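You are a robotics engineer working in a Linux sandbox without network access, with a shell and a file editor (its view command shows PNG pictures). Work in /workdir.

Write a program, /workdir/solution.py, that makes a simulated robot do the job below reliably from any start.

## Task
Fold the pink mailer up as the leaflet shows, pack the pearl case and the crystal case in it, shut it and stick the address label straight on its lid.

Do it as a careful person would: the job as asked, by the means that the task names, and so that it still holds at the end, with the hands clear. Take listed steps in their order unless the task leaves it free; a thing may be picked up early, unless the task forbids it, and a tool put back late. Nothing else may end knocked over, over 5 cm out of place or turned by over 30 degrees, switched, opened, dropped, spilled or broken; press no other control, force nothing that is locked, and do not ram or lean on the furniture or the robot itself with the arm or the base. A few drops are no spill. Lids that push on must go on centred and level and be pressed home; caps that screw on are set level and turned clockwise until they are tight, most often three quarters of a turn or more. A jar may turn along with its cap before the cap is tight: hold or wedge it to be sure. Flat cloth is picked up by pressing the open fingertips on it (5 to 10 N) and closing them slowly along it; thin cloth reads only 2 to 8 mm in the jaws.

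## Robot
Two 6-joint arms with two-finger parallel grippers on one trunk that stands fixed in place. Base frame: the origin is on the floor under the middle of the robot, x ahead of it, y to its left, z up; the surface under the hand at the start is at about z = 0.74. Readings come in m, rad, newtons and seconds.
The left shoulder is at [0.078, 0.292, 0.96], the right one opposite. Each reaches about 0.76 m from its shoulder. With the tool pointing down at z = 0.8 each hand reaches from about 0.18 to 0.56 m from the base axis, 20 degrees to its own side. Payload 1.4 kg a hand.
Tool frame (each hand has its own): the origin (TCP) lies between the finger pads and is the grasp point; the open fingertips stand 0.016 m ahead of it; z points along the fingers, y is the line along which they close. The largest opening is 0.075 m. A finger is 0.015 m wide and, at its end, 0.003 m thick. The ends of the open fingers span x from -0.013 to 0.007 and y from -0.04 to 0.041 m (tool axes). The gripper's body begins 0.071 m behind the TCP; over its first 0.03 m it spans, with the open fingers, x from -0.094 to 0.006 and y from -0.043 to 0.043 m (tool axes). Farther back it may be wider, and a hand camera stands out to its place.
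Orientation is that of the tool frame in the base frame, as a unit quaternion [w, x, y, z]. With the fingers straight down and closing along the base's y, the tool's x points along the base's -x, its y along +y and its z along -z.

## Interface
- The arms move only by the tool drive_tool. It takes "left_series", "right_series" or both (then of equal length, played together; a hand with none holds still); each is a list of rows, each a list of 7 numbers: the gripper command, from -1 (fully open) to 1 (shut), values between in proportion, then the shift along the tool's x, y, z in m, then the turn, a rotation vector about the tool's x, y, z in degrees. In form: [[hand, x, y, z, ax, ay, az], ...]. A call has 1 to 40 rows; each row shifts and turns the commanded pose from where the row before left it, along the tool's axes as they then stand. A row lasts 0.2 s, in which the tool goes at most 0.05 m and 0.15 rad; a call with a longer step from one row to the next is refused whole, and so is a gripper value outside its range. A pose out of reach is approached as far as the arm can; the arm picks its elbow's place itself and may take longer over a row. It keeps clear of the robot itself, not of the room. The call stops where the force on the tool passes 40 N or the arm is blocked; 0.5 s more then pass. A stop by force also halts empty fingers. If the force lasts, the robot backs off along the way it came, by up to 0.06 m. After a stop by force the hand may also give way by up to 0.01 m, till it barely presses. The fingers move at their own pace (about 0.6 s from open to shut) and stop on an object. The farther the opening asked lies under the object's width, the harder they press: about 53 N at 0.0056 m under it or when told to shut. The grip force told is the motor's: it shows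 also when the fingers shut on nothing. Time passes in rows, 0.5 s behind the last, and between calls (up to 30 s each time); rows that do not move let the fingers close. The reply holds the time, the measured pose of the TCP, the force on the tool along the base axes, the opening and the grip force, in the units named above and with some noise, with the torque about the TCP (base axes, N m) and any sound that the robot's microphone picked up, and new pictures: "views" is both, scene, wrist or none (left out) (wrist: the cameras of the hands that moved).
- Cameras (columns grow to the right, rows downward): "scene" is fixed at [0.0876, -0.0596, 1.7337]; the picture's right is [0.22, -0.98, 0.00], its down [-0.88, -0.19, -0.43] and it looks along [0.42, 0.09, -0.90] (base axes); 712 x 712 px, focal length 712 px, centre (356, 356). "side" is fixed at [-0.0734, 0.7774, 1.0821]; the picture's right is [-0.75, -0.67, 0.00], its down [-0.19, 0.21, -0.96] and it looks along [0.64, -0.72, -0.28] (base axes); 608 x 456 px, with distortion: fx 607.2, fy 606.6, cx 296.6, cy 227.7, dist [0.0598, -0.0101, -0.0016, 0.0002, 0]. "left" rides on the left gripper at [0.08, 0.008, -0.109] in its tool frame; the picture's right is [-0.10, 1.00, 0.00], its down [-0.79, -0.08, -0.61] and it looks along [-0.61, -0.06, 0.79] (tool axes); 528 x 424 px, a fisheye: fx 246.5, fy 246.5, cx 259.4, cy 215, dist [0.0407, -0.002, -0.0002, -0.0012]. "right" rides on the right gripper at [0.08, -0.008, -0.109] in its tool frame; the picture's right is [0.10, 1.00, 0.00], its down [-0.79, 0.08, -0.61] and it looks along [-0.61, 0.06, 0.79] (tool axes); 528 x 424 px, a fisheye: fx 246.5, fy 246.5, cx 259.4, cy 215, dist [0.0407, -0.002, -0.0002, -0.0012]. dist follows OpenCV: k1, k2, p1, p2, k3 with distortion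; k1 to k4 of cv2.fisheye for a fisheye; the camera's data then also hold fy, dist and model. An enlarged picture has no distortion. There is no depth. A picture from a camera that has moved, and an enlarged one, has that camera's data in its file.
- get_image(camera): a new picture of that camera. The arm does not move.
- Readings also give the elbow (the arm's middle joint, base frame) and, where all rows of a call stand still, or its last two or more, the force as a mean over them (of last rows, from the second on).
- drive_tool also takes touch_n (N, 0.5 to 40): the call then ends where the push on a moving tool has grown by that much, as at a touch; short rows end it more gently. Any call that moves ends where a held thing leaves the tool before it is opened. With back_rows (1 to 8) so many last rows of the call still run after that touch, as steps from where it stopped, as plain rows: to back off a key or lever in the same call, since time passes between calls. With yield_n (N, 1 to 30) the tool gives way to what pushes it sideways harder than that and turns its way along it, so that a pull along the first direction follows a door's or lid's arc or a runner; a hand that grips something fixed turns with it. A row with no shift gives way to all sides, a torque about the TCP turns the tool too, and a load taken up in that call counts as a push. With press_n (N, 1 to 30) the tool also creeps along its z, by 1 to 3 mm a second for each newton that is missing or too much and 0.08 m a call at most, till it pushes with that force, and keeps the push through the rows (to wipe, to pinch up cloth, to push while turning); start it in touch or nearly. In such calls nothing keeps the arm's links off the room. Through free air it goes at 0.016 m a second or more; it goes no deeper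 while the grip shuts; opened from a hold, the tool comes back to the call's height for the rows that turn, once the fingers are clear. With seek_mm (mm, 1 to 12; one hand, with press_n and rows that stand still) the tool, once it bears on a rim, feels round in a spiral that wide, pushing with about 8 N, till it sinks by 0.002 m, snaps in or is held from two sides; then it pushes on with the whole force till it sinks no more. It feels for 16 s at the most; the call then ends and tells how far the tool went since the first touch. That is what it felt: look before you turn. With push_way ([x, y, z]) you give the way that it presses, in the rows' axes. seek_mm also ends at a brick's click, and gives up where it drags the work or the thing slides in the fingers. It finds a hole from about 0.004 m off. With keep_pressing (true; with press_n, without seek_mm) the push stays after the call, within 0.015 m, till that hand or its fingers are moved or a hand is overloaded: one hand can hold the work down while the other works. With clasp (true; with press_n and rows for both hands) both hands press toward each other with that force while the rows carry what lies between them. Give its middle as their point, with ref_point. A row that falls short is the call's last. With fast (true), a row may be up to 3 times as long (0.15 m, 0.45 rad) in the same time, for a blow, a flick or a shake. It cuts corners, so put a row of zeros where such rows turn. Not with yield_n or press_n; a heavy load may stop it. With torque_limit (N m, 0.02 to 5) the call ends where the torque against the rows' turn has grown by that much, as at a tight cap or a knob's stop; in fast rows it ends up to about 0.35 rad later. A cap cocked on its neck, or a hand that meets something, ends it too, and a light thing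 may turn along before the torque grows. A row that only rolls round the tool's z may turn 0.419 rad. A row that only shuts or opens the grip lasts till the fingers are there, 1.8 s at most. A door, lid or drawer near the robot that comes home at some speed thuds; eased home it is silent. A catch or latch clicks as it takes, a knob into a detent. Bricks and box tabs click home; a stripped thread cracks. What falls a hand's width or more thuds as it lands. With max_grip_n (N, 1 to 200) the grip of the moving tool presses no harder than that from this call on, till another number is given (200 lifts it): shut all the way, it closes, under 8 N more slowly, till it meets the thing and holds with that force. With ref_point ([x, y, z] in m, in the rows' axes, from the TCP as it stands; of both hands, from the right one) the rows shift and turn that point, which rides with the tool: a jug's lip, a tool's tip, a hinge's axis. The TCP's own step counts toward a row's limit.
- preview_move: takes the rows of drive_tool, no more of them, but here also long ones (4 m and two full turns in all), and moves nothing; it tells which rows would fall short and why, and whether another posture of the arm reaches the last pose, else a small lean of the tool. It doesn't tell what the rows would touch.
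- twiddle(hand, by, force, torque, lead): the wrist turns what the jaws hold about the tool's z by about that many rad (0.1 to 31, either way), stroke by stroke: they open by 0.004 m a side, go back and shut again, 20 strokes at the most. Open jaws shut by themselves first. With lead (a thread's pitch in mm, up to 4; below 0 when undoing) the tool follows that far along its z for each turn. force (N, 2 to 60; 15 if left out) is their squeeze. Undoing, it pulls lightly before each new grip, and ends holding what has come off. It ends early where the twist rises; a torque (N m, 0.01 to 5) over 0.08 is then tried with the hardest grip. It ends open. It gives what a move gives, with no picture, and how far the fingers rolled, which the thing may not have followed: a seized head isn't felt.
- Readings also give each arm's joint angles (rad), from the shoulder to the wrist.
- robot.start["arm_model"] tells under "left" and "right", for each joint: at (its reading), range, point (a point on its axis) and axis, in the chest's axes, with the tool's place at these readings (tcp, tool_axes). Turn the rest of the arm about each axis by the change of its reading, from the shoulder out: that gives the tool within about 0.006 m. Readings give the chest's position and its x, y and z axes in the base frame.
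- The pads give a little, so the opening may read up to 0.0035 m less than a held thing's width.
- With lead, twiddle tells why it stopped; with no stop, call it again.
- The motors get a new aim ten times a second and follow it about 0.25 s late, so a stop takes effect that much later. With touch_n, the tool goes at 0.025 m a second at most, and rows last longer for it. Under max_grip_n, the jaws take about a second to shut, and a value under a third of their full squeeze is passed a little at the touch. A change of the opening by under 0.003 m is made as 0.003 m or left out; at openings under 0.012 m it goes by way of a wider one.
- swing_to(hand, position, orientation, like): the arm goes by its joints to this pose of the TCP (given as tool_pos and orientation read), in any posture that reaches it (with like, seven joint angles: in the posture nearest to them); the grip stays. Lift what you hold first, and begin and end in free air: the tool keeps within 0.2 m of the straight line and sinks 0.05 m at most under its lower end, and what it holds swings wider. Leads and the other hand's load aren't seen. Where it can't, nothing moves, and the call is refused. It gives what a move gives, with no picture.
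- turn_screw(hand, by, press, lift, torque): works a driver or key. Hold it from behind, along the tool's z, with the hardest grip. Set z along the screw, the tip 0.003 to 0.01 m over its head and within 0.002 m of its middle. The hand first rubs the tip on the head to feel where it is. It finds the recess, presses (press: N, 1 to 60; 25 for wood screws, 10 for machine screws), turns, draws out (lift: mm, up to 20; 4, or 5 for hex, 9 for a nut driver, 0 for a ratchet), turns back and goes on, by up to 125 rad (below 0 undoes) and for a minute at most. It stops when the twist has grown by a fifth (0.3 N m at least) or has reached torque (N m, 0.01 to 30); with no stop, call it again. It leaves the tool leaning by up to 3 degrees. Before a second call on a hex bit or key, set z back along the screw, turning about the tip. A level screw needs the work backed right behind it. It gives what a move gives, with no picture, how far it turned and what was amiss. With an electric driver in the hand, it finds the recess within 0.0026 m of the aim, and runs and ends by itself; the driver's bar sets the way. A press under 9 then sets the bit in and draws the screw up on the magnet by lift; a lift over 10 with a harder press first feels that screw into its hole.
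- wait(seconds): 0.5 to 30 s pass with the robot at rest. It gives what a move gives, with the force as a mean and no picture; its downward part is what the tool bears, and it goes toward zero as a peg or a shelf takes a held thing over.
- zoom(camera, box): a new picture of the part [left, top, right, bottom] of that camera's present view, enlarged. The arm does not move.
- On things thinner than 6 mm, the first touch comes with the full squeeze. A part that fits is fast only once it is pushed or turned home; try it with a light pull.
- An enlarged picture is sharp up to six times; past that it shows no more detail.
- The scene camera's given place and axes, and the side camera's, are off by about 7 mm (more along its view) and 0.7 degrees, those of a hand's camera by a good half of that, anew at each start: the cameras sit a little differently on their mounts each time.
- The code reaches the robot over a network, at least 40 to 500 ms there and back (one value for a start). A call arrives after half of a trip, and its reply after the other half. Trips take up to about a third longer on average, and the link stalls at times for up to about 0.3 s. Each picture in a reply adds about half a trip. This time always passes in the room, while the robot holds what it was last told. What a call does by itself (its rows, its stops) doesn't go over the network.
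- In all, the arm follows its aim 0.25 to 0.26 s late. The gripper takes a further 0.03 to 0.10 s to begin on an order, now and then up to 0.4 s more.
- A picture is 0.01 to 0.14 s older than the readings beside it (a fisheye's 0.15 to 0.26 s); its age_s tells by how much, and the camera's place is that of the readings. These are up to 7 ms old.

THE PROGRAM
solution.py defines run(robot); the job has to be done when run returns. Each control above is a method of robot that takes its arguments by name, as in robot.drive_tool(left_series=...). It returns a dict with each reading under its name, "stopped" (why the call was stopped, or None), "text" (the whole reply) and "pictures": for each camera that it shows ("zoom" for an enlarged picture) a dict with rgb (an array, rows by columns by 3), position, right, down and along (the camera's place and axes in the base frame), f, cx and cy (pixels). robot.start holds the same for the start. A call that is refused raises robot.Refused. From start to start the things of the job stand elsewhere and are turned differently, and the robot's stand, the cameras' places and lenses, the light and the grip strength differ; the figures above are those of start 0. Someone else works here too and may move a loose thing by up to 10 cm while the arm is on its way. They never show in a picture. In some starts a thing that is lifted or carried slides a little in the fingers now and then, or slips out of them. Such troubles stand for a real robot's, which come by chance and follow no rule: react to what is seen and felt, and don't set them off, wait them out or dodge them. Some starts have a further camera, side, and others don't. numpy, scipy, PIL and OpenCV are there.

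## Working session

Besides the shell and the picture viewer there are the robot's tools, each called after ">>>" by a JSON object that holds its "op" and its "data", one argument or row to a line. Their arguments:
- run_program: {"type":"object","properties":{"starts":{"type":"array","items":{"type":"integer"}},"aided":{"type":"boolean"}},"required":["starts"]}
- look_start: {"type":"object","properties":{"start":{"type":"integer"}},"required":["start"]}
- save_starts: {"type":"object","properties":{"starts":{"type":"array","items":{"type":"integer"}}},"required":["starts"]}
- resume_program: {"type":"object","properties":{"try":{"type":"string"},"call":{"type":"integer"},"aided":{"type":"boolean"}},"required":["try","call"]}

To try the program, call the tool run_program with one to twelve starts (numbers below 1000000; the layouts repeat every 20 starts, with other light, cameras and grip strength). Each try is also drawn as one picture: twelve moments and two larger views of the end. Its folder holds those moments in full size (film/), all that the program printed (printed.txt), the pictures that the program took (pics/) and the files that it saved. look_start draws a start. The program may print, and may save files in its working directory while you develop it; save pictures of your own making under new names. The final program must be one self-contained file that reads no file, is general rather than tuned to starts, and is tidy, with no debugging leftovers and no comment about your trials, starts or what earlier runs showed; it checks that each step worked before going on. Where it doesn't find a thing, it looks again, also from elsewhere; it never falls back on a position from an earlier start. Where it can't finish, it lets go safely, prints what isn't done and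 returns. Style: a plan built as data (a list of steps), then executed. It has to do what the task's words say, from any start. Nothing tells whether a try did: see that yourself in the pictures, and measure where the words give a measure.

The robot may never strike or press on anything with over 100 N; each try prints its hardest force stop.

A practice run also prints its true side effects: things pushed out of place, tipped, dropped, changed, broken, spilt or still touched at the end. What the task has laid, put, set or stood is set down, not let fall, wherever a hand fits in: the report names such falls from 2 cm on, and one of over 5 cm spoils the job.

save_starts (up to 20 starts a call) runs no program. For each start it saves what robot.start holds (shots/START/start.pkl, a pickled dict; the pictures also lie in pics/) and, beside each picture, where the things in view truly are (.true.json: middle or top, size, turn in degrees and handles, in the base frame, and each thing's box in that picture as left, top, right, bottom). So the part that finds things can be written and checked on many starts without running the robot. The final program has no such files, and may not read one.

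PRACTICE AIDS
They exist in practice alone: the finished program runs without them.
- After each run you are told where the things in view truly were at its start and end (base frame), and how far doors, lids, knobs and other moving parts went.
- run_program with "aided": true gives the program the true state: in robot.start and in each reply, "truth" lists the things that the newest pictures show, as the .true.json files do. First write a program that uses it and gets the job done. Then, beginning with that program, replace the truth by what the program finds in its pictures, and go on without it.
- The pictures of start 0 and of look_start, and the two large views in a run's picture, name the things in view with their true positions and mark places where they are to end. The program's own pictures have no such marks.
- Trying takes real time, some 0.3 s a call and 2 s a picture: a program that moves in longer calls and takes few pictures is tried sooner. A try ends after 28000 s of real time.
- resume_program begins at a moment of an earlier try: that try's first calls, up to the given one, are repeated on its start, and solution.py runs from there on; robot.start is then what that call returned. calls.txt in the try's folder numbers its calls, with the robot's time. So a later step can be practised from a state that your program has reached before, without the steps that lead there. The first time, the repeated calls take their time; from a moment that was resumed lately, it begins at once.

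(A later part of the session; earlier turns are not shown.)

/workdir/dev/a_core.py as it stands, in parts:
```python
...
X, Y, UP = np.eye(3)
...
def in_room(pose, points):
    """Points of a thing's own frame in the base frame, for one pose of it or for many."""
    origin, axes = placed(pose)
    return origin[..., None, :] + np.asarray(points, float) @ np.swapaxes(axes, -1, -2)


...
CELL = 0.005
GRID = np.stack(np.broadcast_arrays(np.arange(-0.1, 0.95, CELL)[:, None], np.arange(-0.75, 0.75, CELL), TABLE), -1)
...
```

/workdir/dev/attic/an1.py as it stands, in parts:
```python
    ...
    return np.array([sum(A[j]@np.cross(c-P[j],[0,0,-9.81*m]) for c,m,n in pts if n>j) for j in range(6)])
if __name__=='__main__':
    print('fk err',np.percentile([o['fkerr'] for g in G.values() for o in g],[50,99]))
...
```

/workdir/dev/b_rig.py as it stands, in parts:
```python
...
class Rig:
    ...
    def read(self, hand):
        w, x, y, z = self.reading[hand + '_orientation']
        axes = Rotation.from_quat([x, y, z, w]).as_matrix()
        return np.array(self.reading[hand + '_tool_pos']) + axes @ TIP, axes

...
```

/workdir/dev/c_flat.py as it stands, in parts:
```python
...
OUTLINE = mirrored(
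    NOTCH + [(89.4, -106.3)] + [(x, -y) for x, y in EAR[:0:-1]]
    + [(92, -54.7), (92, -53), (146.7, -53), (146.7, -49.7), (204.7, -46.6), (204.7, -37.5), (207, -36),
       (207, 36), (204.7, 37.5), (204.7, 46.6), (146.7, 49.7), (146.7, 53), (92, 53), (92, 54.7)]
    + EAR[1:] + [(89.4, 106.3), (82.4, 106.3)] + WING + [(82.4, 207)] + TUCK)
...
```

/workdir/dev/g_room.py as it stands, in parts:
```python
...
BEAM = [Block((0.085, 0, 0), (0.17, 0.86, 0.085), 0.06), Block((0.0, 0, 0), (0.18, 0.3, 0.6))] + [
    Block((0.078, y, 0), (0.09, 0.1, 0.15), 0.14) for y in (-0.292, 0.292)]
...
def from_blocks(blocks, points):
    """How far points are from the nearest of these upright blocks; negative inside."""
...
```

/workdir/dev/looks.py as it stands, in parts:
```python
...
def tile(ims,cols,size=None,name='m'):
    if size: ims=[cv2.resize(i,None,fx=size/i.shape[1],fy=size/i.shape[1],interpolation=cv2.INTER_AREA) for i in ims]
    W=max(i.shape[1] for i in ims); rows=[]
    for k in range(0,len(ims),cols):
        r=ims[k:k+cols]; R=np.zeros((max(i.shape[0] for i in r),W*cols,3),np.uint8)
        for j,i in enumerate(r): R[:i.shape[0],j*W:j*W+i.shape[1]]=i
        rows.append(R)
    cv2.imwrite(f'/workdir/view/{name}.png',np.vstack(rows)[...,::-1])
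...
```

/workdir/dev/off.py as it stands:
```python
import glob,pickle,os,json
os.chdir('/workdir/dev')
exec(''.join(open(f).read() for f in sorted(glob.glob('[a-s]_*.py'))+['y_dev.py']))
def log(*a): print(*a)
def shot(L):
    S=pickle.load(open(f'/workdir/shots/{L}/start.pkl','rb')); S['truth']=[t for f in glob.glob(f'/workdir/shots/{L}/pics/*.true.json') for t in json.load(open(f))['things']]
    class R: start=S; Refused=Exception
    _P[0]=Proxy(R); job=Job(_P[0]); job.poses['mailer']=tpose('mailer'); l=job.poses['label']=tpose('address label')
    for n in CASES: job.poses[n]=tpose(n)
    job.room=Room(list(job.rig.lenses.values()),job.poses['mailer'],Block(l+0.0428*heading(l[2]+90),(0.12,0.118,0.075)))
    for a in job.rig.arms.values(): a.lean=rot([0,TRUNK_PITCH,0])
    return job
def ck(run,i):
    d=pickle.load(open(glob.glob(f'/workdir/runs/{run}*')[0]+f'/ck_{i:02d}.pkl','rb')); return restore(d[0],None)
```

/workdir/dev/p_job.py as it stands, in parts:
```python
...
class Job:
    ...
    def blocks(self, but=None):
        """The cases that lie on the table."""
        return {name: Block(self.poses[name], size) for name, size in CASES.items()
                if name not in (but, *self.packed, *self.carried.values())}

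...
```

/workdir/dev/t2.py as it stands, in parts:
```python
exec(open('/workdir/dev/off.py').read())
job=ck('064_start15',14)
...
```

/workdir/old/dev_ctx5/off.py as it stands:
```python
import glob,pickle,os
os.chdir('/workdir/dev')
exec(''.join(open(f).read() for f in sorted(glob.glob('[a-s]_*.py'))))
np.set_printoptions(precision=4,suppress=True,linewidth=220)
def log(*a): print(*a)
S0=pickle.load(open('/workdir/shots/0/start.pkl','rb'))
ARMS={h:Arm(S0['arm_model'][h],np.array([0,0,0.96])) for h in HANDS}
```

>>> {"op": "run_program", "data": {
  "starts": [20,23,25,26,27,29],
  "aided": true
}}

```text
start 20: the program ran to its end; ended at 1267 s after 588 calls; force stops 0; side effects: none; picture: runs/067_start20/film.png
truly, at the start (base frame, m): pink mailer middle [0.447, 0.032, 0.741], turned -81.0 degrees; pearl case middle [0.569, 0.257, 0.748], turned 124.0 degrees; pink mailer inside top [0.451, 0.033, 0.742], turned -81.0 degrees; crystal case middle [0.394, 0.397, 0.748], turned -64.0 degrees; address label middle [0.506, -0.27, 0.815], turned -115.0 degrees; pink mailer right front ear middle [0.387, -0.09, 0.741], turned to -0.0 degrees (shut 90.0, open 0.0); pink mailer front wall middle [0.368, 0.02, 0.741], turned to 0.0 degrees (shut 90.0, open 0.0); pink mailer right outer wall middle [0.465, -0.086, 0.741], turned to -0.0 degrees (shut 90.0, open 0.0); pink mailer right wall top middle [0.469, -0.116, 0.741], turned to 0.0 degrees (shut 90.0, open 0.0); pink mailer right inner wall middle [0.474, -0.145, 0.741], turned to 0.0 degrees (shut 90.0, open 0.0); pink mailer right back ear middle [0.541, -0.067, 0.741], turned to 0.0 degrees (shut 90.0, open 0.0); pink mailer left front ear middle [0.353, 0.131, 0.741], turned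 to -0.0 degrees (shut 90.0, open 0.0); pink mailer back wall middle [0.525, 0.044, 0.741], turned to -0.0 degrees (shut 90.0, open 0.0); label feeder middle [0.544, -0.288, 0.777], turned -115.0 degrees; pink mailer left outer wall middle [0.429, 0.15, 0.741], turned to -0.0 degrees (shut 90.0, open 0.0); pink mailer right lid wing middle [0.619, -0.045, 0.741], turned to 0.0 degrees (shut 90.0, open 0.0)
truly, at the end (base frame, m): pink mailer middle [0.388, 0.013, 0.777], turned -94.0 degrees; pearl case middle [0.569, 0.257, 0.748], turned 124.0 degrees; pink mailer inside top [0.391, 0.012, 0.775], turned -94.0 degrees; crystal case middle [0.394, 0.397, 0.748], turned -64.0 degrees; address label middle [0.506, -0.27, 0.815], turned -115.0 degrees; pink mailer right front ear middle [0.373, -0.075, 0.829], turned to 92.5 degrees (shut 90.0, open 0.0); pink mailer left front ear middle [0.385, 0.096, 0.829], turned to 105.3 degrees (shut 90.0, open 0.0); pink mailer right inner wall middle [0.382, -0.164, 0.785], turned to 23.1 degrees (shut 90.0, open 0.0); pink mailer right wall top middle [0.377, -0.137, 0.777], turned to -0.1 degrees (shut 90.0, open 0.0); pink mailer left wall top middle [0.424, 0.143, 0.805], turned to 57.5 degrees (shut 90.0, open 0.0); pink mailer front wall middle [0.359, 0.015, 0.838], turned to 67.8 degrees (shut 90.0, open 0.0); pink mailer right outer wall middle [0.379, -0.107, 0.777], turned to 0.7 degrees (shut 90.0, open 0.0); pink mailer left inner wall middle [0.414, 0.121, 0.796], turned to 114.8 degrees (shut 90.0, open 0.0); pink mailer left outer wall middle [0.408, 0.124, 0.79], turned to 40.9 degrees (shut 90.0, open 0.0); pink mailer right back ear middle [0.444, -0.079, 0.764], turned to 94.3 degrees (shut 90.0, open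 0.0); pink mailer left back ear middle [0.457, 0.092, 0.764], turned to 101.6 degrees (shut 90.0, open 0.0)
truly, parts that move: pink mailer right front ear turns from 90 (shut) to 0 (open) degrees: -0 at the start, -13.3 to 160.4 on the way, 92.5 at the end; pink mailer front wall turns from 90 (shut) to 0 (open) degrees: 0 at the start, 0 to 142.5 on the way, 67.8 at the end; pink mailer right outer wall turns from 90 (shut) to 0 (open) degrees: -0 at the start, -0.2 to 1.3 on the way, 0.7 at the end; pink mailer right wall top turns from 90 (shut) to 0 (open) degrees: 0 at the start, -2 to 1 on the way, -0.1 at the end; pink mailer right inner wall turns from 90 (shut) to 0 (open) degrees: 0 at the start, 0 to 52.7 on the way, 23.1 at the end; pink mailer right back ear turns from 90 (shut) to 0 (open) degrees: 0 at the start, 0 to 158.7 on the way, 94.3 at the end; pink mailer left front ear turns from 90 (shut) to 0 (open) degrees: -0 at the start, -13.3 to 172 on the way, 105.3 at the end; pink mailer back wall turns from 90 (shut) to 0 (open) degrees: -0 at the start, -0.2 to 91.5 on the way, 44.5 at the end

start 23: the program ran to its end; ended at 1997 s after 1021 calls; force stops 1, the hardest at 40 N; side effects: none; picture: runs/067_start23/film.png
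truly, at the start (base frame, m): pink mailer middle [0.367, 0.02, 0.741], turned 134.0 degrees; pearl case middle [0.463, 0.297, 0.748], turned 81.0 degrees; pink mailer inside top [0.364, 0.017, 0.742], turned 134.0 degrees; crystal case middle [0.331, 0.356, 0.748], turned 149.0 degrees; address label middle [0.522, -0.228, 0.815], turned -98.0 degrees; pink mailer right front ear middle [0.345, 0.154, 0.741], turned to -0.0 degrees (shut 90.0, open 0.0); pink mailer right wall top middle [0.263, 0.127, 0.741], turned to 0.0 degrees (shut 90.0, open 0.0); pink mailer right inner wall middle [0.242, 0.148, 0.741], turned to 0.0 degrees (shut 90.0, open 0.0); pink mailer right outer wall middle [0.284, 0.105, 0.741], turned to -0.0 degrees (shut 90.0, open 0.0); pink mailer front wall middle [0.424, 0.075, 0.741], turned to 0.0 degrees (shut 90.0, open 0.0); pink mailer right back ear middle [0.233, 0.046, 0.741], turned to 0.0 degrees (shut 90.0, open 0.0); pink mailer back wall middle [0.31, -0.036, 0.741], turned to -0.0 degrees (shut 90.0, open 0.0); pink mailer left front ear middle [0.501, -0.006, 0.741], turned to -0.0 degrees (shut 90.0, open 0.0); pink mailer right lid wing middle [0.182, -0.018, 0.741], turned to 0.0 degrees (shut 90.0, open 0.0); pink mailer left lid wing middle [0.324, -0.164, 0.741], turned to 0.0 degrees (shut 90.0, open 0.0); pink mailer left outer wall middle [0.45, -0.066, 0.741], turned to -0.0 degrees (shut 90.0, open 0.0)
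truly, at the end (base frame, m): pink mailer middle [0.394, 0.026, 0.773], turned -122.0 degrees; pearl case middle [0.463, 0.297, 0.748], turned 81.0 degrees; pink mailer inside top [0.397, 0.024, 0.771], turned -122.0 degrees; crystal case middle [0.331, 0.356, 0.748], turned 149.0 degrees; address label middle [0.523, -0.229, 0.815], turned -99.0 degrees; pink mailer front wall middle [0.37, 0.041, 0.828], turned to 81.2 degrees (shut 90.0, open 0.0); pink mailer right inner wall middle [0.306, -0.127, 0.783], turned to 25.5 degrees (shut 90.0, open 0.0); pink mailer right front ear middle [0.339, -0.043, 0.816], turned to 94.8 degrees (shut 90.0, open 0.0); pink mailer left front ear middle [0.435, 0.109, 0.816], turned to 81.1 degrees (shut 90.0, open 0.0); pink mailer right wall top middle [0.314, -0.101, 0.773], turned to 0.7 degrees (shut 90.0, open 0.0); pink mailer right outer wall middle [0.33, -0.075, 0.773], turned to 0.8 degrees (shut 90.0, open 0.0); pink mailer left outer wall middle [0.458, 0.127, 0.773], turned to 0.4 degrees (shut 90.0, open 0.0); pink mailer right back ear middle [0.403, -0.086, 0.764], turned to 90.1 degrees (shut 90.0, open 0.0); pink mailer left wall top middle [0.474, 0.152, 0.773], turned to 0.8 degrees (shut 90.0, open 0.0); pink mailer left inner wall middle [0.495, 0.17, 0.783], turned to 25.4 degrees (shut 90.0, open 0.0); pink mailer right lid wing middle [0.464, -0.14, 0.742], turned to 0.7 degrees (shut 90.0, open 0.0)
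truly, parts that move: pink mailer right front ear turns from 90 (shut) to 0 (open) degrees: -0 at the start, -17 to 162.2 on the way, 94.8 at the end; pink mailer right wall top turns from 90 (shut) to 0 (open) degrees: 0 at the start, -1.8 to 1.3 on the way, 0.7 at the end; pink mailer right inner wall turns from 90 (shut) to 0 (open) degrees: 0 at the start, 0 to 53.2 on the way, 25.5 at the end; pink mailer right outer wall turns from 90 (shut) to 0 (open) degrees: -0 at the start, -0.1 to 0.8 on the way, 0.8 at the end; pink mailer front wall turns from 90 (shut) to 0 (open) degrees: 0 at the start, 0 to 143.6 on the way, 81.2 at the end; pink mailer right back ear turns from 90 (shut) to 0 (open) degrees: 0 at the start, 0 to 162.3 on the way, 90.1 at the end; pink mailer back wall turns from 90 (shut) to 0 (open) degrees: -0 at the start, -0.2 to 82.4 on the way, 37.7 at the end; pink mailer left front ear turns from 90 (shut) to 0 (open) degrees: -0 at the start, -17 to 168.6 on the way, 81.1 at the end

start 25: the program ran to its end; ended at 1642 s after 781 calls; force stops 1, the hardest at 40 N; side effects: none; picture: runs/067_start25/film.png
truly, at the start (base frame, m): pink mailer middle [0.309, 0.01, 0.741], turned -111.0 degrees; pearl case middle [0.498, 0.19, 0.748], turned -151.0 degrees; pink mailer inside top [0.312, 0.009, 0.742], turned -111.0 degrees; crystal case middle [0.366, 0.315, 0.748], turned 56.0 degrees; address label middle [0.394, -0.329, 0.815], turned -105.0 degrees; pink mailer right outer wall middle [0.266, -0.102, 0.741], turned to -0.0 degrees (shut 90.0, open 0.0); pink mailer right wall top middle [0.255, -0.13, 0.741], turned to 0.0 degrees (shut 90.0, open 0.0); pink mailer right front ear middle [0.196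, -0.067, 0.741], turned to -0.0 degrees (shut 90.0, open 0.0); pink mailer right inner wall middle [0.245, -0.157, 0.741], turned to 0.0 degrees (shut 90.0, open 0.0); pink mailer right back ear middle [0.342, -0.122, 0.741], turned to 0.0 degrees (shut 90.0, open 0.0); pink mailer left front ear middle [0.276, 0.142, 0.741], turned to -0.0 degrees (shut 90.0, open 0.0); pink mailer front wall middle [0.235, 0.038, 0.741], turned to 0.0 degrees (shut 90.0, open 0.0); pink mailer left outer wall middle [0.351, 0.122, 0.741], turned to -0.0 degrees (shut 90.0, open 0.0); pink mailer left wall top middle [0.362, 0.15, 0.741], turned to 0.0 degrees (shut 90.0, open 0.0); pink mailer left inner wall middle [0.373, 0.177, 0.741], turned to 0.0 degrees (shut 90.0, open 0.0); pink mailer back wall middle [0.383, -0.018, 0.741], turned to -0.0 degrees (shut 90.0, open 0.0)
truly, at the end (base frame, m): address label middle [0.361, -0.019, 0.795], turned -91.0 degrees; label feeder middle [0.435, -0.34, 0.777], turned -105.0 degrees; pink mailer left wall top middle [0.36, 0.089, 0.796], turned to 82.1 degrees (shut 90.0, open 0.0); pink mailer right wall top middle [0.358, -0.09, 0.796], turned to 87.5 degrees (shut 90.0, open 0.0); pink mailer left outer wall middle [0.36, 0.092, 0.769], turned to 89.5 degrees (shut 90.0, open 0.0); pink mailer left lid wing middle [0.36, 0.082, 0.774], turned to 89.2 degrees (shut 90.0, open 0.0); pink mailer left inner wall middle [0.36, 0.085, 0.77], turned to 97.1 degrees (shut 90.0, open 0.0); pink mailer right outer wall middle [0.358, -0.093, 0.769], turned to 89.5 degrees (shut 90.0, open 0.0); pink mailer left front ear middle [0.331, 0.089, 0.767], turned to 89.5 degrees (shut 90.0, open 0.0); pink mailer right lid wing middle [0.358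, -0.083, 0.774], turned to 91.1 degrees (shut 90.0, open 0.0); pink mailer right inner wall middle [0.358, -0.087, 0.769], turned to 91.7 degrees (shut 90.0, open 0.0); pink mailer right front ear middle [0.329, -0.09, 0.767], turned to 89.5 degrees (shut 90.0, open 0.0); pink mailer lid middle [0.36, -0.001, 0.794], turned to 91.2 degrees (shut 90.0, open 0.0); pink mailer front wall middle [0.307, 0.0, 0.768], turned to 89.2 degrees (shut 90.0, open 0.0); pink mailer tuck flap middle [0.309, 0.0, 0.767], turned to 88.3 degrees (shut 90.0, open 0.0); pink mailer back wall middle [0.411, -0.001, 0.769], turned to 91.3 degrees (shut 90.0, open 0.0)
truly, parts that move: pink mailer right outer wall turns from 90 (shut) to 0 (open) degrees: -0 at the start, -0.1 to 90.6 on the way, 89.5 at the end; pink mailer right wall top turns from 90 (shut) to 0 (open) degrees: 0 at the start, -1.6 to 89.7 on the way, 87.5 at the end; pink mailer right front ear turns from 90 (shut) to 0 (open) degrees: -0 at the start, -12.6 to 160.9 on the way, 89.5 at the end; pink mailer right inner wall turns from 90 (shut) to 0 (open) degrees: 0 at the start, 0 to 139 on the way, 91.7 at the end; pink mailer right back ear turns from 90 (shut) to 0 (open) degrees: 0 at the start, 0 to 160.3 on the way, 89.4 at the end; pink mailer left front ear turns from 90 (shut) to 0 (open) degrees: -0 at the start, -12.6 to 164.7 on the way, 89.5 at the end; pink mailer front wall turns from 90 (shut) to 0 (open) degrees: 0 at the start, 0 to 142.1 on the way, 89.2 at the end; pink mailer left outer wall turns from 90 (shut) to 0 (open) degrees: -0 at the start, -0.1 to 90.6 on the way, 89.5 at the end

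start 26: the program ran to its end; ended at 1640 s after 815 calls; force stops 0; side effects: none; picture: runs/067_start26/film.png
truly, at the start (base frame, m): pink mailer middle [0.317, -0.095, 0.741], turned -2.0 degrees; pearl case middle [0.557, 0.241, 0.748], turned -165.0 degrees; pink mailer inside top [0.317, -0.091, 0.742], turned -2.0 degrees; crystal case middle [0.273, 0.255, 0.748], turned -124.0 degrees; address label middle [0.536, -0.3, 0.815], turned -114.0 degrees; pink mailer tuck flap middle [0.324, 0.137, 0.741], turned to -0.0 degrees (shut 90.0, open 0.0); pink mailer lid middle [0.322, 0.062, 0.741], turned to -0.0 degrees (shut 90.0, open 0.0); pink mailer left lid wing middle [0.219, 0.066, 0.741], turned to 0.0 degrees (shut 90.0, open 0.0); pink mailer right lid wing middle [0.424, 0.061, 0.741], turned to 0.0 degrees (shut 90.0, open 0.0); pink mailer back wall middle [0.319, -0.016, 0.741], turned to -0.0 degrees (shut 90.0, open 0.0); pink mailer front wall middle [0.315, -0.174, 0.741], turned to 0.0 degrees (shut 90.0, open 0.0); pink mailer left back ear middle [0.208, -0.014, 0.741], turned to 0.0 degrees (shut 90.0, open 0.0); pink mailer left front ear middle [0.203, -0.17, 0.741], turned to -0.0 degrees (shut 90.0, open 0.0); pink mailer right back ear middle [0.431, -0.02, 0.741], turned to 0.0 degrees (shut 90.0, open 0.0); pink mailer left outer wall middle [0.198, -0.092, 0.741], turned to -0.0 degrees (shut 90.0, open 0.0); pink mailer right front ear middle [0.427, -0.176, 0.741], turned to -0.0 degrees (shut 90.0, open 0.0)
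truly, at the end (base frame, m): pink mailer middle [0.36, 0.006, 0.741], turned -91.0 degrees; address label middle [0.358, -0.015, 0.799], turned -92.0 degrees; pink mailer right inner wall middle [0.357, -0.151, 0.774], turned to 74.1 degrees (shut 90.0, open 0.0); pink mailer left wall top middle [0.363, 0.095, 0.796], turned to 87.1 degrees (shut 90.0, open 0.0); pink mailer right wall top middle [0.357, -0.144, 0.747], turned to 0.7 degrees (shut 90.0, open 0.0); pink mailer left outer wall middle [0.363, 0.098, 0.769], turned to 89.5 degrees (shut 90.0, open 0.0); pink mailer left lid wing middle [0.361, 0.087, 0.777], turned to 91.9 degrees (shut 90.0, open 0.0); pink mailer left front ear middle [0.332, 0.096, 0.768], turned to 89.8 degrees (shut 90.0, open 0.0); pink mailer left inner wall middle [0.363, 0.092, 0.769], turned to 92.1 degrees (shut 90.0, open 0.0); pink mailer right lid wing middle [0.357, -0.077, 0.777], turned to 89.4 degrees (shut 90.0, open 0.0); pink mailer right front ear middle [0.328, -0.087, 0.768], turned to 78.0 degrees (shut 90.0, open 0.0); pink mailer right outer wall middle [0.358, -0.114, 0.744], turned to 5.7 degrees (shut 90.0, open 0.0); pink mailer right back ear middle [0.387, -0.084, 0.766], turned to 89.7 degrees (shut 90.0, open 0.0); pink mailer lid middle [0.36, 0.006, 0.797], turned to 86.9 degrees (shut 90.0, open 0.0); label feeder middle [0.576, -0.317, 0.777], turned -114.0 degrees; pink mailer tuck flap middle [0.31, 0.007, 0.775], turned to 92.5 degrees (shut 90.0, open 0.0)
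truly, parts that move: pink mailer tuck flap turns from 90 (shut) to 0 (open) degrees: -0 at the start, -0 to 130.4 on the way, 92.5 at the end; pink mailer lid turns from 90 (shut) to 0 (open) degrees: -0 at the start, -24.4 to 91.1 on the way, 86.9 at the end; pink mailer left lid wing turns from 90 (shut) to 0 (open) degrees: 0 at the start, -0.4 to 155 on the way, 91.9 at the end; pink mailer right lid wing turns from 90 (shut) to 0 (open) degrees: 0 at the start, 0 to 151.2 on the way, 89.4 at the end; pink mailer back wall turns from 90 (shut) to 0 (open) degrees: -0 at the start, -0.3 to 91.4 on the way, 91.4 at the end; pink mailer front wall turns from 90 (shut) to 0 (open) degrees: 0 at the start, 0 to 141.1 on the way, 88.4 at the end; pink mailer left back ear turns from 90 (shut) to 0 (open) degrees: 0 at the start, 0 to 158.1 on the way, 90 at the end; pink mailer left front ear turns from 90 (shut) to 0 (open) degrees: -0 at the start, -10.6 to 158.9 on the way, 89.8 at the end

start 27: the program ran to its end; ended at 905 s after 507 calls; force stops 0; side effects: none; picture: runs/067_start27/film.png
truly, at the start (base frame, m): pink mailer middle [0.25, -0.116, 0.741], turned -114.0 degrees; pearl case middle [0.266, 0.149, 0.748], turned -55.0 degrees; pink mailer inside top [0.253, -0.117, 0.742], turned -114.0 degrees; crystal case middle [0.412, 0.093, 0.748], turned -143.0 degrees; address label middle [0.459, -0.461, 0.815], turned -64.0 degrees; pink mailer right lid wing middle [0.353, -0.274, 0.741], turned to 0.0 degrees (shut 90.0, open 0.0); pink mailer left front ear middle [0.224, 0.018, 0.741], turned to -0.0 degrees (shut 90.0, open 0.0); pink mailer left wall top middle [0.311, 0.021, 0.741], turned to 0.0 degrees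 (shut 90.0, open 0.0); pink mailer left inner wall middle [0.323, 0.048, 0.741], turned to 0.0 degrees (shut 90.0, open 0.0); pink mailer left outer wall middle [0.299, -0.007, 0.741], turned to -0.0 degrees (shut 90.0, open 0.0); pink mailer right back ear middle [0.275, -0.25, 0.741], turned to 0.0 degrees (shut 90.0, open 0.0); pink mailer lid middle [0.394, -0.18, 0.741], turned to -0.0 degrees (shut 90.0, open 0.0); pink mailer back wall middle [0.323, -0.148, 0.741], turned to -0.0 degrees (shut 90.0, open 0.0); pink mailer tuck flap middle [0.462, -0.211, 0.741], turned to -0.0 degrees (shut 90.0, open 0.0); pink mailer left back ear middle [0.367, -0.045, 0.741], turned to 0.0 degrees (shut 90.0, open 0.0); pink mailer right outer wall middle [0.201, -0.225, 0.741], turned to -0.0 degrees (shut 90.0, open 0.0)
truly, at the end (base frame, m): pink mailer middle [0.332, 0.007, 0.741], turned -134.0 degrees; pearl case middle [0.376, 0.351, 0.748], turned -79.0 degrees; pink mailer inside top [0.335, 0.004, 0.743], turned -134.0 degrees; crystal case middle [0.506, 0.251, 0.748], turned -179.0 degrees; address label middle [0.459, -0.461, 0.815], turned -64.0 degrees; pink mailer right lid wing middle [0.377, -0.177, 0.741], turned to 0.4 degrees (shut 90.0, open 0.0); pink mailer right back ear middle [0.328, -0.11, 0.764], turned to 93.6 degrees (shut 90.0, open 0.0); pink mailer left front ear middle [0.353, 0.142, 0.741], turned to 0.2 degrees (shut 90.0, open 0.0); pink mailer left inner wall middle [0.455, 0.135, 0.752], turned to 23.0 degrees (shut 90.0, open 0.0); pink mailer lid middle [0.447, -0.102, 0.741], turned to 0.0 degrees (shut 90.0, open 0.0); pink mailer right inner wall middle [0.211, -0.121, 0.753], turned to 25.4 degrees (shut 90.0, open 0.0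); pink mailer tuck flap middle [0.501, -0.153, 0.741], turned to 0.3 degrees (shut 90.0, open 0.0); pink mailer left wall top middle [0.436, 0.115, 0.741], turned to -0.0 degrees (shut 90.0, open 0.0); pink mailer right wall top middle [0.229, -0.101, 0.741], turned to 0.2 degrees (shut 90.0, open 0.0); pink mailer right outer wall middle [0.25, -0.08, 0.741], turned to 0.1 degrees (shut 90.0, open 0.0); pink mailer left outer wall middle [0.415, 0.093, 0.741], turned to 0.0 degrees (shut 90.0, open 0.0)
truly, parts that move: pink mailer right lid wing turns from 90 (shut) to 0 (open) degrees: 0 at the start, 0 to 0.4 on the way, 0.4 at the end; pink mailer left front ear turns from 90 (shut) to 0 (open) degrees: -0 at the start, -0.1 to 0.3 on the way, 0.2 at the end; pink mailer left wall top turns from 90 (shut) to 0 (open) degrees: 0 at the start, -3.2 to 0.8 on the way, -0 at the end; pink mailer left inner wall turns from 90 (shut) to 0 (open) degrees: 0 at the start, 0 to 53.3 on the way, 23 at the end; pink mailer left outer wall turns from 90 (shut) to 0 (open) degrees: -0 at the start, -0.2 to 0.2 on the way, 0 at the end; pink mailer right back ear turns from 90 (shut) to 0 (open) degrees: 0 at the start, 0 to 158.3 on the way, 93.6 at the end; pink mailer lid turns from 90 (shut) to 0 (open) degrees: -0 at the start, -0 to 0.2 on the way, 0 at the end; pink mailer back wall turns from 90 (shut) to 0 (open) degrees: -0 at the start, -0.1 to 0.1 on the way, -0 at the end

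start 29: the program ran to its end; ended at 1364 s after 726 calls; force stops 1, the hardest at 40 N; side effects: none; picture: runs/067_start29/film.png
truly, at the start (base frame, m): pink mailer middle [0.276, 0.035, 0.741], turned -88.0 degrees; pearl case middle [0.256, 0.308, 0.748], turned -136.0 degrees; pink mailer inside top [0.28, 0.035, 0.742], turned -88.0 degrees; crystal case middle [0.437, 0.226, 0.748], turned 108.0 degrees; address label middle [0.314, -0.338, 0.815], turned -90.0 degrees; pink mailer right outer wall middle [0.281, -0.085, 0.741], turned to -0.0 degrees (shut 90.0, open 0.0); pink mailer right back ear middle [0.358, -0.074, 0.741], turned to 0.0 degrees (shut 90.0, open 0.0); pink mailer right wall top middle [0.282, -0.115, 0.741], turned to 0.0 degrees (shut 90.0, open 0.0); pink mailer right inner wall middle [0.283, -0.144, 0.741], turned to 0.0 degrees (shut 90.0, open 0.0); pink mailer right front ear middle [0.202, -0.08, 0.741], turned to -0.0 degrees (shut 90.0, open 0.0); pink mailer right lid wing middle [0.439, -0.062, 0.741], turned to 0.0 degrees (shut 90.0, open 0.0); pink mailer back wall middle [0.356, 0.038, 0.741], turned to -0.0 degrees (shut 90.0, open 0.0); pink mailer left inner wall middle [0.27, 0.214, 0.741], turned to 0.0 degrees (shut 90.0, open 0.0); pink mailer left back ear middle [0.35, 0.149, 0.741], turned to 0.0 degrees (shut 90.0, open 0.0); pink mailer left wall top middle [0.271, 0.184, 0.741], turned to 0.0 degrees (shut 90.0, open 0.0); pink mailer left outer wall middle [0.272, 0.154, 0.741], turned to -0.0 degrees (shut 90.0, open 0.0)
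truly, at the end (base frame, m): pink mailer middle [0.4, 0.006, 0.741], turned -67.0 degrees; pearl case middle [0.278, 0.334, 0.748], turned -100.0 degrees; address label middle [0.409, -0.014, 0.795], turned -67.0 degrees; label feeder middle [0.357, -0.338, 0.777], turned -90.0 degrees; pink mailer left wall top middle [0.365, 0.089, 0.796], turned to 88.3 degrees (shut 90.0, open 0.0); pink mailer right wall top middle [0.435, -0.076, 0.796], turned to 84.3 degrees (shut 90.0, open 0.0); pink mailer left outer wall middle [0.364, 0.091, 0.769], turned to 89.5 degrees (shut 90.0, open 0.0); pink mailer left lid wing middle [0.368, 0.082, 0.774], turned to 90.6 degrees (shut 90.0, open 0.0); pink mailer left inner wall middle [0.366, 0.086, 0.769], turned to 91.0 degrees (shut 90.0, open 0.0); pink mailer left front ear middle [0.338, 0.077, 0.767], turned to 89.9 degrees (shut 90.0, open 0.0); pink mailer right outer wall middle [0.436, -0.079, 0.769], turned to 89.5 degrees (shut 90.0, open 0.0); pink mailer right lid wing middle [0.433, -0.07, 0.774], turned to 89.1 degrees (shut 90.0, open 0.0); pink mailer right inner wall middle [0.434, -0.073, 0.77], turned to 94.9 degrees (shut 90.0, open 0.0); pink mailer front wall middle [0.352, -0.014, 0.768], turned to 89.4 degrees (shut 90.0, open 0.0); pink mailer tuck flap middle [0.354, -0.013, 0.767], turned to 88.2 degrees (shut 90.0, open 0.0); pink mailer lid middle [0.4, 0.006, 0.794], turned to 91.4 degrees (shut 90.0, open 0.0)
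truly, parts that move: pink mailer right outer wall turns from 90 (shut) to 0 (open) degrees: -0 at the start, -0.2 to 90.6 on the way, 89.5 at the end; pink mailer right back ear turns from 90 (shut) to 0 (open) degrees: 0 at the start, 0 to 159.7 on the way, 89.5 at the end; pink mailer right wall top turns from 90 (shut) to 0 (open) degrees: 0 at the start, -1.2 to 86.3 on the way, 84.3 at the end; pink mailer right inner wall turns from 90 (shut) to 0 (open) degrees: 0 at the start, 0 to 135.9 on the way, 94.9 at the end; pink mailer right front ear turns from 90 (shut) to 0 (open) degrees: -0 at the start, -15.8 to 165.9 on the way, 89.5 at the end; pink mailer right lid wing turns from 90 (shut) to 0 (open) degrees: 0 at the start, 0 to 152.9 on the way, 89.1 at the end; pink mailer back wall turns from 90 (shut) to 0 (open) degrees: -0 at the start, -0.2 to 91.4 on the way, 91.1 at the end; pink mailer left inner wall turns from 90 (shut) to 0 (open) degrees: 0 at the start, -0.1 to 139.3 on the way, 91 at the end
```

```bash
cd /workdir/dev; ./sm 067
```

```text
067_start20 ddd #8 d T[234:front 8] d #13 T[417:left outer 50] L[490:d96,18,55 q0.25] L[495:d69,-2,-20 q0.27] L[500:d22,-1,-6 q0.44] L[505:d22,2,-5 q0.43] L[510:d8,-3,0 q0.33] T[510:mailer is not to be seen] L[516:d91,-3,6 q0.26] L[521:d64,-2,-16 q0.30] L[526:d10,-1,-1 q0.34] L[531:d22,-1,-5 q0.43] L[536:d4,-14,3 q0.37] T[536:mailer is not to be seen] L[542:d87,-4,7 q0.31] L[547:d72,-4,-19 q0.28] L[552:d2,-14,2 q0.32] L[557:d22,-1,-5 q0.43] L[562:d4,-14,3 q0.37] T[562:mailer is not to be seen] L[568:d90,-3,7 q0.24] L[573:d74,-5,-19 q0.29] L[578:d1,-13,2 q0.33] L[583:d22,-1,-5 q0.44] L[588:d4,-14,4 q0.37] T[588:mailer is not to be seen] {GIVEN UP} [588 calls]
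067_start23 #2 d d d d L[115:d-13,32,-35 q0.89] d #4 d T[190:left back ear 4] dd #8 T[300:front 4] #9 d d d d d d d d d d d d d d d d T[497:there is no room to work on mailer] d d d d d d d d d d d d d d d d T[677:there is no room to work on mailer] d d d d d d d d d T[796:front 18] d ![804:row 8 (left hand): force on tool passed its limit at 40 N (r] T[804:a hand was stopped: stopped in row 8 (left hand): force on t] #13 ![913:right hand out of reach, approached as far as arm can: row 1] T[913:a hand was stopped: it fell short] ![914:left hand out of reach, approached as far as arm can: row 1 ] L[923:d-5,4,-1 q0.44] L[928:d-4,6,-1 q0.42] L[933:d19,-14,-1 q0.32] L[938:d-5,4,-1 q0.42] L[943:d57,-36,4 q0.31] T[943:mailer is not to be seen] L[949:d-5,4,-1 q0.41] L[954:d-4,6,-1 q0.42] L[959:d18,-15,-1 q0.34] L[964:d-5,4,-1 q0.44] L[969:d57,-36,4 q0.31] T[969:mailer is not to be seen] L[975:d-5,4,-1 q0.43] L[980:d-4,5,-1 q0.43] L[985:d18,-15,-1 q0.34] L[990:d-4,5,-1 q0.44] L[995:d57,-36,4 q0.31] T[995:mailer is not to be seen] L[1001:d-5,4,-1 q0.42] L[1006:d-4,6,-1 q0.43] L[1011:d18,-15,-1 q0.34] L[1016:d-5,4,-1 q0.44] L[1021:d57,-36,4 q0.29] T[1021:mailer is not to be seen] {GIVEN UP} [1021 calls]
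067_start25 d #7 Sp d d #9 d d ![277:"right hand out of reach, approached as far as arm can: row ] T[277:a hand was stopped: it fell short] ![280:"right hand out of reach, approached as far as arm can: row ] ![281:right hand out of reach, approached as far as arm can: row 1] T[281:a hand was held up on its way: it fell short] d d #13 clickclick #14 clickclick #21 {pinch Pinch(hand='right', side=1, tilt=35, roll=0)} gR[699:4.9,-4.6,0.0 q0.86] ![706:row 3 (right hand): force on tool passed its limit at 40 N (] T[706:a hand was stopped: stopped in row 3 (right hand): force on ] {pinch Pinch(hand='right', side=1, tilt=35, roll=0)} gR[721:5.1,-4.8,0.0 q0.86] {note left on feeder 0.0} #22 {in label 18,2,-0.1 e1,3,-0.2 q0.89} #23 {in label 18,2,-0.1 e1,3,-0.2 q0.89} d {in label 18,2,-0.1 e0,3,0.3 q0.86} {END OK} [781 calls]
067_start26 dd #4 T[192:left back ear 5] dd #13 clickclick #15 Sc gL[507:5.5,-0.6,0.0 q0.82] #19 L[650:d-0,-9,0 q0.59] T[650:tuck 150] L[654:d0,9,0 q0.65] #20 L[683:d-1,-0,0 q0.62] T[683:lid -11] L[687:d-0,-1,-0 q0.69] T[716:lid -12] #21 {pinch Pinch(hand='right', side=1, tilt=35, roll=0)} {note left on feeder 0.04} #22 gL[776:-5.7,-1.6,0.0 q0.77] {in label 22,0,-0.1 e1,2,1.1 q0.86} #23 {in label 22,-0,-0.2 e2,2,1.1 q0.85} d {in label 21,-0,-0.2 e2,1,1.5 q0.85} {END OK} [815 calls]
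067_start27 #2 Sp T[89:pearl case is not in fingers] Sp Sc d T[176:left inner 0] d d #4 d T[265:left back ear 5] ddd #8 d d T[408:front 0] T[430:front 0] T[452:front 0] d T[485:front 0] T[507:front 0] {GIVEN UP} [507 calls]
067_start29 dd #4 ![132:row 12 (left hand): force on tool passed its limit at 40 N (] T[132:a hand was stopped: stopped in row 12 (left hand): force on ] dddd #10 Sc #13 clickclick #14 clickclick #16 Sp #21 {at label n4 e-2,-1,-0.6 q0.69} {pinch Pinch(hand='right', side=-1, tilt=35, roll=0)} d gR[676:-5.1,-3.2,0.0 q0.86] {note left on feeder 0.02} #22 {in label 21,0,0.0 e-4,-3,-0.2 q0.95} #23 {in label 21,1,-0.0 e-4,-3,-0.2 q0.95} {in label 21,1,-0.0 e-4,-3,-0.2 q0.95} {END OK} [726 calls]
```

```bash
cd /workdir/dev; W=210 ./lg 067_start26 | awk '/step 13/,/step 17/' | grep -E "step|look|TROU|at |stow" | head -12; W=210 ./lg 067_start29 | awk '/step 15/,/step 17/' | grep -E "step|look|TROU|at |stow|pack"; W=200 ./lg 067_start26 | awk '/step 13/,/step 15/' | tail -28 | head -24 | cut -c1-190
```

```text
[393] === step 13 lock the left side wall cpu 50
[397]   look 388,-18,-90 d-2,2,0 e1,2,1.1 q0.90 
[411]   look 388,-19,-89 d-0,-1,1 e1,2,0.9 q0.74 b=91 rfe=94/80 rbe=76/64
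[447]   look 390,-16,-93 d2,3,-4 e-0,3,1.2 q0.82 b=90 lo=90 lt=90 li=90 rfe=92/78 rbe=94
[447] === step 14 lock the right side wall cpu 59
[495]   look 389,-16,-93 d-1,0,-0 e-0,3,1.1 q0.76 b=89 rfe=90/78 ro=90/5 rt=90/1 ri=90/74
[495] === step 15 pack the crystal case cpu 61
[500]   at cryst n4 e-4,-2,0.1 q0.80
[505]   at cryst n4 e-4,-2,0.1 q0.80
[505]   stow crystal case [ 0.269  0.253 56.131] Grip(hand='left', body=0, lean=5, width=np.float64(46.0)) [ 0.275  0.25  80.   ]
[525]   look 389,-16,-93 d-0,-0,0 e-0,3,1.1 q0.78 rfe=90/78 rt=90/1 ri=90/74
[530]   at cryst n4 e-4,-1,1.1 q0.76
[481] === step 15 pack the crystal case cpu 67
[486]   at cryst n4 e-3,-5,-0.8 q0.91
[486]   pack crystal case 0.014 Grip(hand='left', body=0, lean=35, width=np.float64(46.0))
[509]   look 383,85,-91 d4,-3,-0 e-4,-5,-0.5 q0.79 rt=90/85 ri=90/94
[514]   at cryst n4 e-3,-3,-1.7 q0.91
[514] === step 16 pack the pearl case cpu 68
[519]   at pearl n4 e-2,-4,-0.3 q0.85
[519]   pack pearl case 0 None
[524]   at pearl n4 e-2,-4,0.2 q0.85
[524]   stow pearl case [ 0.254  0.304 44.236] Grip(hand='left', body=0, lean=-15, width=np.float64(42.0)) [ 0.275  0.325 80.   ]
[546]   look 384,85,-91 d0,0,-0 e-3,-5,-0.5 q0.78 rt=90/85 ri=90/94
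[551]   at pearl n4 e118,-278,-83.2 q0.82
[551] === step 17 fold the right wing cpu 72
[464]     . r L -75,-4,54 e -1,-4,-4 F 0.3,0.6,11.9 g41 | R 83,2,43 e 5,-8,-7 F -0.9,1.2,-0.2 g51  | box 3,0,1 -1 t0 
[465]     . r L -75,-4,54 e -1,-4,-4 F 0.3,0.7,10.8 g41 | R 83,-1,41 e 4,-9,-7 F 0.1,-0.5,0.4 g54  | box 3,0,1 -1 t0 
[466]     . r L -75,-4,54 e -1,-4,-4 F -0.0,0.7,10.7 g41 | R 83,-1,39 e 0,-7,-7 F 0.5,-0.4,0.8 g58  | box 3,0,1 -1 t0 
[467]     . r L -75,-4,54 e -1,-4,-4 F 0.5,0.8,11.1 g41 | R 84,0,38 e -1,-6,-7 F -1.0,0.1,0.6 g58  | box 3,0,1 -1 t0 rfe=86
[468]     . r L -75,-3,54 e -1,-3,-5 F -0.1,0.5,10.9 g41 | R 85,-2,35 e -0,-9,-9 F -1.1,1.3,15.1 g58  | box 3,0,1 -1 t0 
[469]     . r L -75,-3,54 e -1,-3,-5 F 0.6,0.3,10.3 g41 | R 88,-4,33 e 3,-11,-12 F -1.6,1.4,21.2 g58  | box 3,0,1 -1 t0 
[470]     . r L -75,-4,54 e -1,-4,-4 F 0.2,0.5,10.8 g41 | R 86,4,41 e 0,-3,-5 F -0.1,0.3,-0.3 g58  | box 3,0,1 -1 t0 rfe=84
[471]     . r L -75,-4,54 e -1,-4,-4 F 0.7,0.8,10.9 g41 | R 86,-0,39 e -0,-6,-7 F -0.8,0.2,0.3 g58  | box 3,0,1 -1 t0 rfe=81
[472]     . r L -75,-4,54 e -1,-4,-5 F 0.6,0.1,10.3 g41 | R 87,-2,35 e 1,-9,-10 F -0.8,1.6,15.7 g58  | box 3,0,1 -1 t0 rbe=90
[473]     . r L -75,-3,54 e -1,-3,-5 F 0.8,1.1,10.3 g41 | R 89,-4,33 e 3,-11,-12 F -1.8,-0.5,20.9 g58  | box 3,0,1 -1 t0 rfe=79
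[474]     . r L -75,-4,54 e -1,-4,-4 F 1.1,0.5,10.3 g41 | R 87,3,42 e 0,-4,-4 F 1.6,-0.6,-0.4 g58  | box 3,0,1 -1 t0 
[475]     . r L -75,-4,54 e -1,-4,-4 F -0.0,0.3,11.4 g41 | R 86,0,39 e -1,-6,-6 F -0.3,-0.4,-0.7 g58  | box 3,0,1 -1 t0 rfe=74
[476]     . r L -75,-4,54 e -1,-4,-5 F 0.4,-0.1,11.0 g41 | R 87,-3,35 e -0,-9,-10 F -2.4,1.5,15.6 g57  | box 3,0,1 -1 t0 rfe=72
[477]     . r L -75,-4,54 e -1,-4,-5 F 0.9,0.5,9.7 g41 | R 89,-5,33 e 2,-11,-12 F -2.8,-0.9,22.5 g58  | box 3,0,1 -1 t0 
[478]     . r L -75,-4,54 e -1,-4,-4 F 0.3,1.1,10.7 g41 | R 87,3,41 e -1,-4,-5 F 0.3,0.2,-1.5 g58  | box 3,0,1 -1 t0 rfe=77
[479]     . r L -75,-4,54 e -1,-4,-4 F -0.1,0.6,10.6 g41 | R 84,-0,39 e -0,-7,-7 F -0.9,0.5,1.1 g58  | box 3,0,1 -1 t0 
[480]     . r L -75,-4,54 e -1,-4,-5 F 1.0,0.8,10.0 g41 | R 85,-3,34 e 1,-9,-10 F -1.8,0.3,15.8 g58  | box 3,0,1 -1 t0 
[481]     . r L -75,-4,53 e -1,-4,-5 F 1.0,1.2,9.2 g41 | R 86,-4,32 e 2,-11,-12 F -0.9,-0.7,22.4 g58  | box 3,0,1 -1 t0 
[482]     . r L -75,-4,54 e -1,-4,-4 F 0.3,0.7,10.1 g41 | R 84,3,41 e 0,-4,-5 F -0.3,-0.2,-0.8 g58  | box 3,0,1 -1 t0 
[483]     . r L -75,-4,54 e -1,-4,-4 F 0.6,0.2,10.5 g41 | R 86,1,38 e -2,-5,-7 F -1.7,0.9,0.3 g58  | box 3,0,1 -1 t0 rfe=66
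[484]     . r L -75,-4,54 e -1,-4,-5 F 0.2,0.7,10.0 g41 | R 87,-1,35 e -2,-7,-9 F 0.2,-0.2,16.5 g58  | box 3,0,1 -1 t0 rfe=64
[485]     . r L -75,-4,54 e -1,-4,-5 F 1.9,1.3,9.4 g41 | R 89,-4,33 e 1,-10,-12 F -1.2,-0.4,22.9 g58  | box 3,0,1 -1 t0 
[486]     . r L -75,-4,54 e -1,-4,-4 F -0.0,0.1,11.1 g41 | R 87,4,41 e -2,-3,-5 F -0.4,1.0,-0.8 g58  | box 3,0,1 -1 t0 rfe=72
[487]     . r L -75,-4,54 e -1,-4,-4 F 0.6,-0.3,10.3 g41 | R 82,6,44 e 1,-1,-1 F -0.2,0.8,-0.8 g58  | box 3,-1,1 -1 t0 rfe=78
```

```bash
cd /workdir/dev; W=200 ./lg 067_start26 | awk '/step 13/,/step 15/' | awk -F'[][]' '$2>=405 && $2<=412 || $2>=436 && $2<=463' | sed -E 's/L -75.*g41 \|//' | cut -c1-190; cat looks.py
```

```text
[405]     . r L -42,-56,25 e -2,-2,-0 F -1.7,0.1,8.0 g2 | R 90,30,19 e 0,-1,-2 F 0.5,-1.5,10.3 g2  | box 3,0,1 -1 t0 
[406]     . l L -43,-69,94 e -1,-1,1 F 1.3,0.7,0.2 g24 | R 90,30,19 e 0,-1,-2 F 0.8,-1.9,9.9 g2 apart 23 | box 3,0,1 -1 t0 
[408]     . r R 99,33,19 e -0,-0,-2 F 0.4,-0.5,5.1 g2  | box 3,-1,2 -0 t0 rbe=64 rfe=80
[411]   look 388,-19,-89 d-0,-1,1 e1,2,0.9 q0.74 b=91 rfe=94/80 rbe=76/64
[436]     . l R 99,30,19 e 1,-2,-2 F 0.6,-1.3,9.2 g2 | L -81,7,44 e -2,0,-1 F 0.1,-0.4,-0.2 g58  | box 1,2,1 -4 t0 
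[437]     . l R 99,30,19 e 1,-2,-2 F 0.2,0.1,7.2 g2 | L -75,7,86 e -1,-0,-1 F 0.4,-0.7,-0.4 g58  | box 1,2,1 -4 t0 
[440]     . r R 87,30,20 e 0,-1,-1 F -0.1,-1.3,6.4 g2  | box 0,4,1 -4 t0 f=88 rbe=94
[441]     . r R 79,-26,89 e 0,-2,-4 F -0.6,0.9,-1.7 g16  | box 0,2,1 -5 t0 f=89 rbe=92 rfe=78
[447]   look 390,-16,-93 d2,3,-4 e-0,3,1.2 q0.82 b=90 lo=90 lt=90 li=90 rfe=92/78 rbe=94
[447] === step 14 lock the right side wall cpu 59
[449]   gL -2.5,1.3,0.0 q0.71
[450]     . l L -75,-2,53 e -1,-2,-5 F 0.3,2.5,10.5 g41  | box 3,0,1 -1 t0 
[452]   gR 0.4,0.8,0.0 q0.63
[453]     . r  R 210,-1,7 e -0,-1,-0 F -0.0,0.1,0.1 g0  | box 3,0,1 -1 t0 
[454]     . r  R 96,1,59 e 2,1,0 F 1.7,-0.1,0.7 g53  | box 3,0,1 -1 t0 li=92 ri=126 ro=14 rt=9
[455]     . r  R 82,0,47 e 1,0,1 F 1.5,0.4,0.9 g44  | box 3,0,1 -1 t0 lt=89 ri=145 ro=12
[456]     . r  R 78,2,32 e -1,2,2 F 0.1,-0.4,0.4 g34  | box 3,0,1 -1 t0 rfe=85 ri=131 ro=3 rt=5
[457]     . r  R 81,-0,27 e -0,-0,0 F 0.6,0.3,1.0 g24  | box 3,0,1 -1 t0 rfe=88 ri=74 ro=5
[458]     . r  R 85,0,28 e -1,0,1 F 0.6,-0.6,0.3 g15  | box 3,0,1 -1 t0 rfe=89
[459]     . r  R 88,0,26 e -1,0,0 F 0.6,0.3,0.1 g8  | box 3,0,1 -1 t0 
[461]     . r  R 84,-0,41 e -1,-0,-1 F -0.6,-0.0,-0.9 g14  | box 3,0,1 -1 t0 
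[462]     . r  R 83,-0,47 e 1,-0,-1 F 0.1,0.2,-0.6 g30  | box 3,0,1 -1 t0 
[463]     . r  R 81,4,49 e 1,-0,-1 F -0.3,-0.0,0.2 g48  | box 3,0,1 -1 t0 
def load(run):
    d=glob.glob(f'/workdir/runs/{run}*')[0]; f=open(d+'/looks.pkl','rb'); out=[]
    while True:
        try: r=pickle.load(f)
        except EOFError: return out
        r['dir']=d; out.append(r)
def views_of(r):
    vs=[]
    for m in r['views']:
        v=make(View,m); v.doubt=0.002 if v.model=='fisheye' else 0.0005; v.rgb=cv2.imread(picfile(r['dir'],m['call']))[...,::-1].copy(); vs.append(v)
    return vs
def tile(ims,cols,size=None,name='m'):
    if size: ims=[cv2.resize(i,None,fx=size/i.shape[1],fy=size/i.shape[1],interpolation=cv2.INTER_AREA) for i in ims]
    W=max(i.shape[1] for i in ims); rows=[]
    for k in range(0,len(ims),cols):
        r=ims[k:k+cols]; R=np.zeros((max(i.shape[0] for i in r),W*cols,3),np.uint8)
        for j,i in enumerate(r): R[:i.shape[0],j*W:j*W+i.shape[1]]=i
        rows.append(R)
    cv2.imwrite(f'/workdir/view/{name}.png',np.vstack(rows)[...,::-1])
_PF={}
def picfile(d,call):
    if d not in _PF:
        calls=[int(l.split()[0]) for l in open(d+'/calls.txt') if l.split()[-1] in('get_image','zoom')]
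        fs=sorted((f for f in glob.glob(d+'/pics/*.png') if not os.path.basename(f).startswith('000')),key=lambda f:int(os.path.basename(f).split('_')[0]))
        _PF[d]=dict(zip(calls[::-1],fs[::-1]))
    return _PF[d][call]
def draw(vs,edges,kind=OF_CARD):
    ims=[]
    for v,e in zip(vs,edges):
        im=v.rgb.copy()
        if len(e.part):
            p=v.project(e.points); m,_=steps_across(v,e,np.linspace(-1,1,3)*0.0008*v.scale(e.points),kind)
            for q,g in zip(p,m.max(1)): cv2.circle(im,tuple(((q-0.5)*4).astype(int).tolist()),4,(0,255,0) if g>1.2 else (0,0,255),-1,cv2.LINE_AA,2)
        ims.append(im)
    return ims
```

```bash
cd /workdir/dev; cat > t3.py <<'EOF'
exec(open('/workdir/dev/off.py').read()); exec(open('looks.py').read())
def chart(job,tag):
    r=job.room; im=np.zeros(r.top.shape+(3,),np.uint8); im[r.open>0]=(60,60,60); im[r.top>0]=(170,130,90)
    im[from_blocks(BEAM[:1],GRID+0.08*UP)<0]=(200,200,200); im[from_blocks([r.feeder],GRID+0.01*UP)<0]=(0,0,255)
    im[from_blocks(job.blocks().values(),GRID+0.005*UP)<0]=(0,255,0)
    c=(in_room(job.poses['mailer'],np.c_[OUTLINE,0*OUTLINE[:,0]])-GRID[0,0])[:,1::-1]/CELL; cv2.polylines(im,[c.round().astype(np.int32)],True,(255,100,150))
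    im=np.ascontiguousarray(im[::-1,::-1][25:175,30:270]); cv2.putText(im,tag,(2,12),0,0.45,(255,255,0)); return im
if __name__=='__main__':
  ims=[chart(shot(L),str(L)) for L in (2,3,4,5,7,9,10,11,12,17,18,13)]+[chart(ck(f'067_start{s}',9 if s!=27 else 8),'run%d'%s) for s in (23,25,27,29)]
  tile(ims,4,300)
EOF
python3 t3.py; W=200 ./lg 067_start23 | awk '/step 9/,/step 10/' | grep -E "room|drag|look" | head -9 | cut -c1-200
```

```text
[321]   room [  0.343  -0.004 263.298] -> [  0.39  -0.02 -90.  ] rating 12
[321]   drag mailer 7 of 7 [('left', array([0.32, 0.13, 0.74]), array([-1.,  0.,  0.])), ('right', array([ 0.29, -0.11,  0.74]), array([-1.,  0.,  0.]))]
[332]   look 362,-8,265 d-28,12,-5 e8,9,2.5 q0.89 
[332]   room [  0.362  -0.008 264.521] -> [  0.39  -0.02 -90.  ] rating 12
[332]   drag mailer 5 of 5 [('left', array([0.34, 0.13, 0.74]), array([-1.,  0.,  0.])), ('right', array([ 0.3 , -0.12,  0.74]), array([-1.,  0.,  0.]))]
[343]   look 363,-8,264 d-27,12,-6 e8,8,2.2 q0.92 f=9
[343]   room [  0.363  -0.008 264.177] -> [  0.39  -0.02 -90.  ] rating 12
[343]   drag mailer 5 of 5 [('left', array([0.32, 0.13, 0.74]), array([-1.,  0.,  0.])), ('right', array([ 0.3 , -0.12,  0.74]), array([-1.,  0.,  0.]))]
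[354]   look 363,-8,264 d-27,12,-6 e9,9,2.2 q0.93 
```

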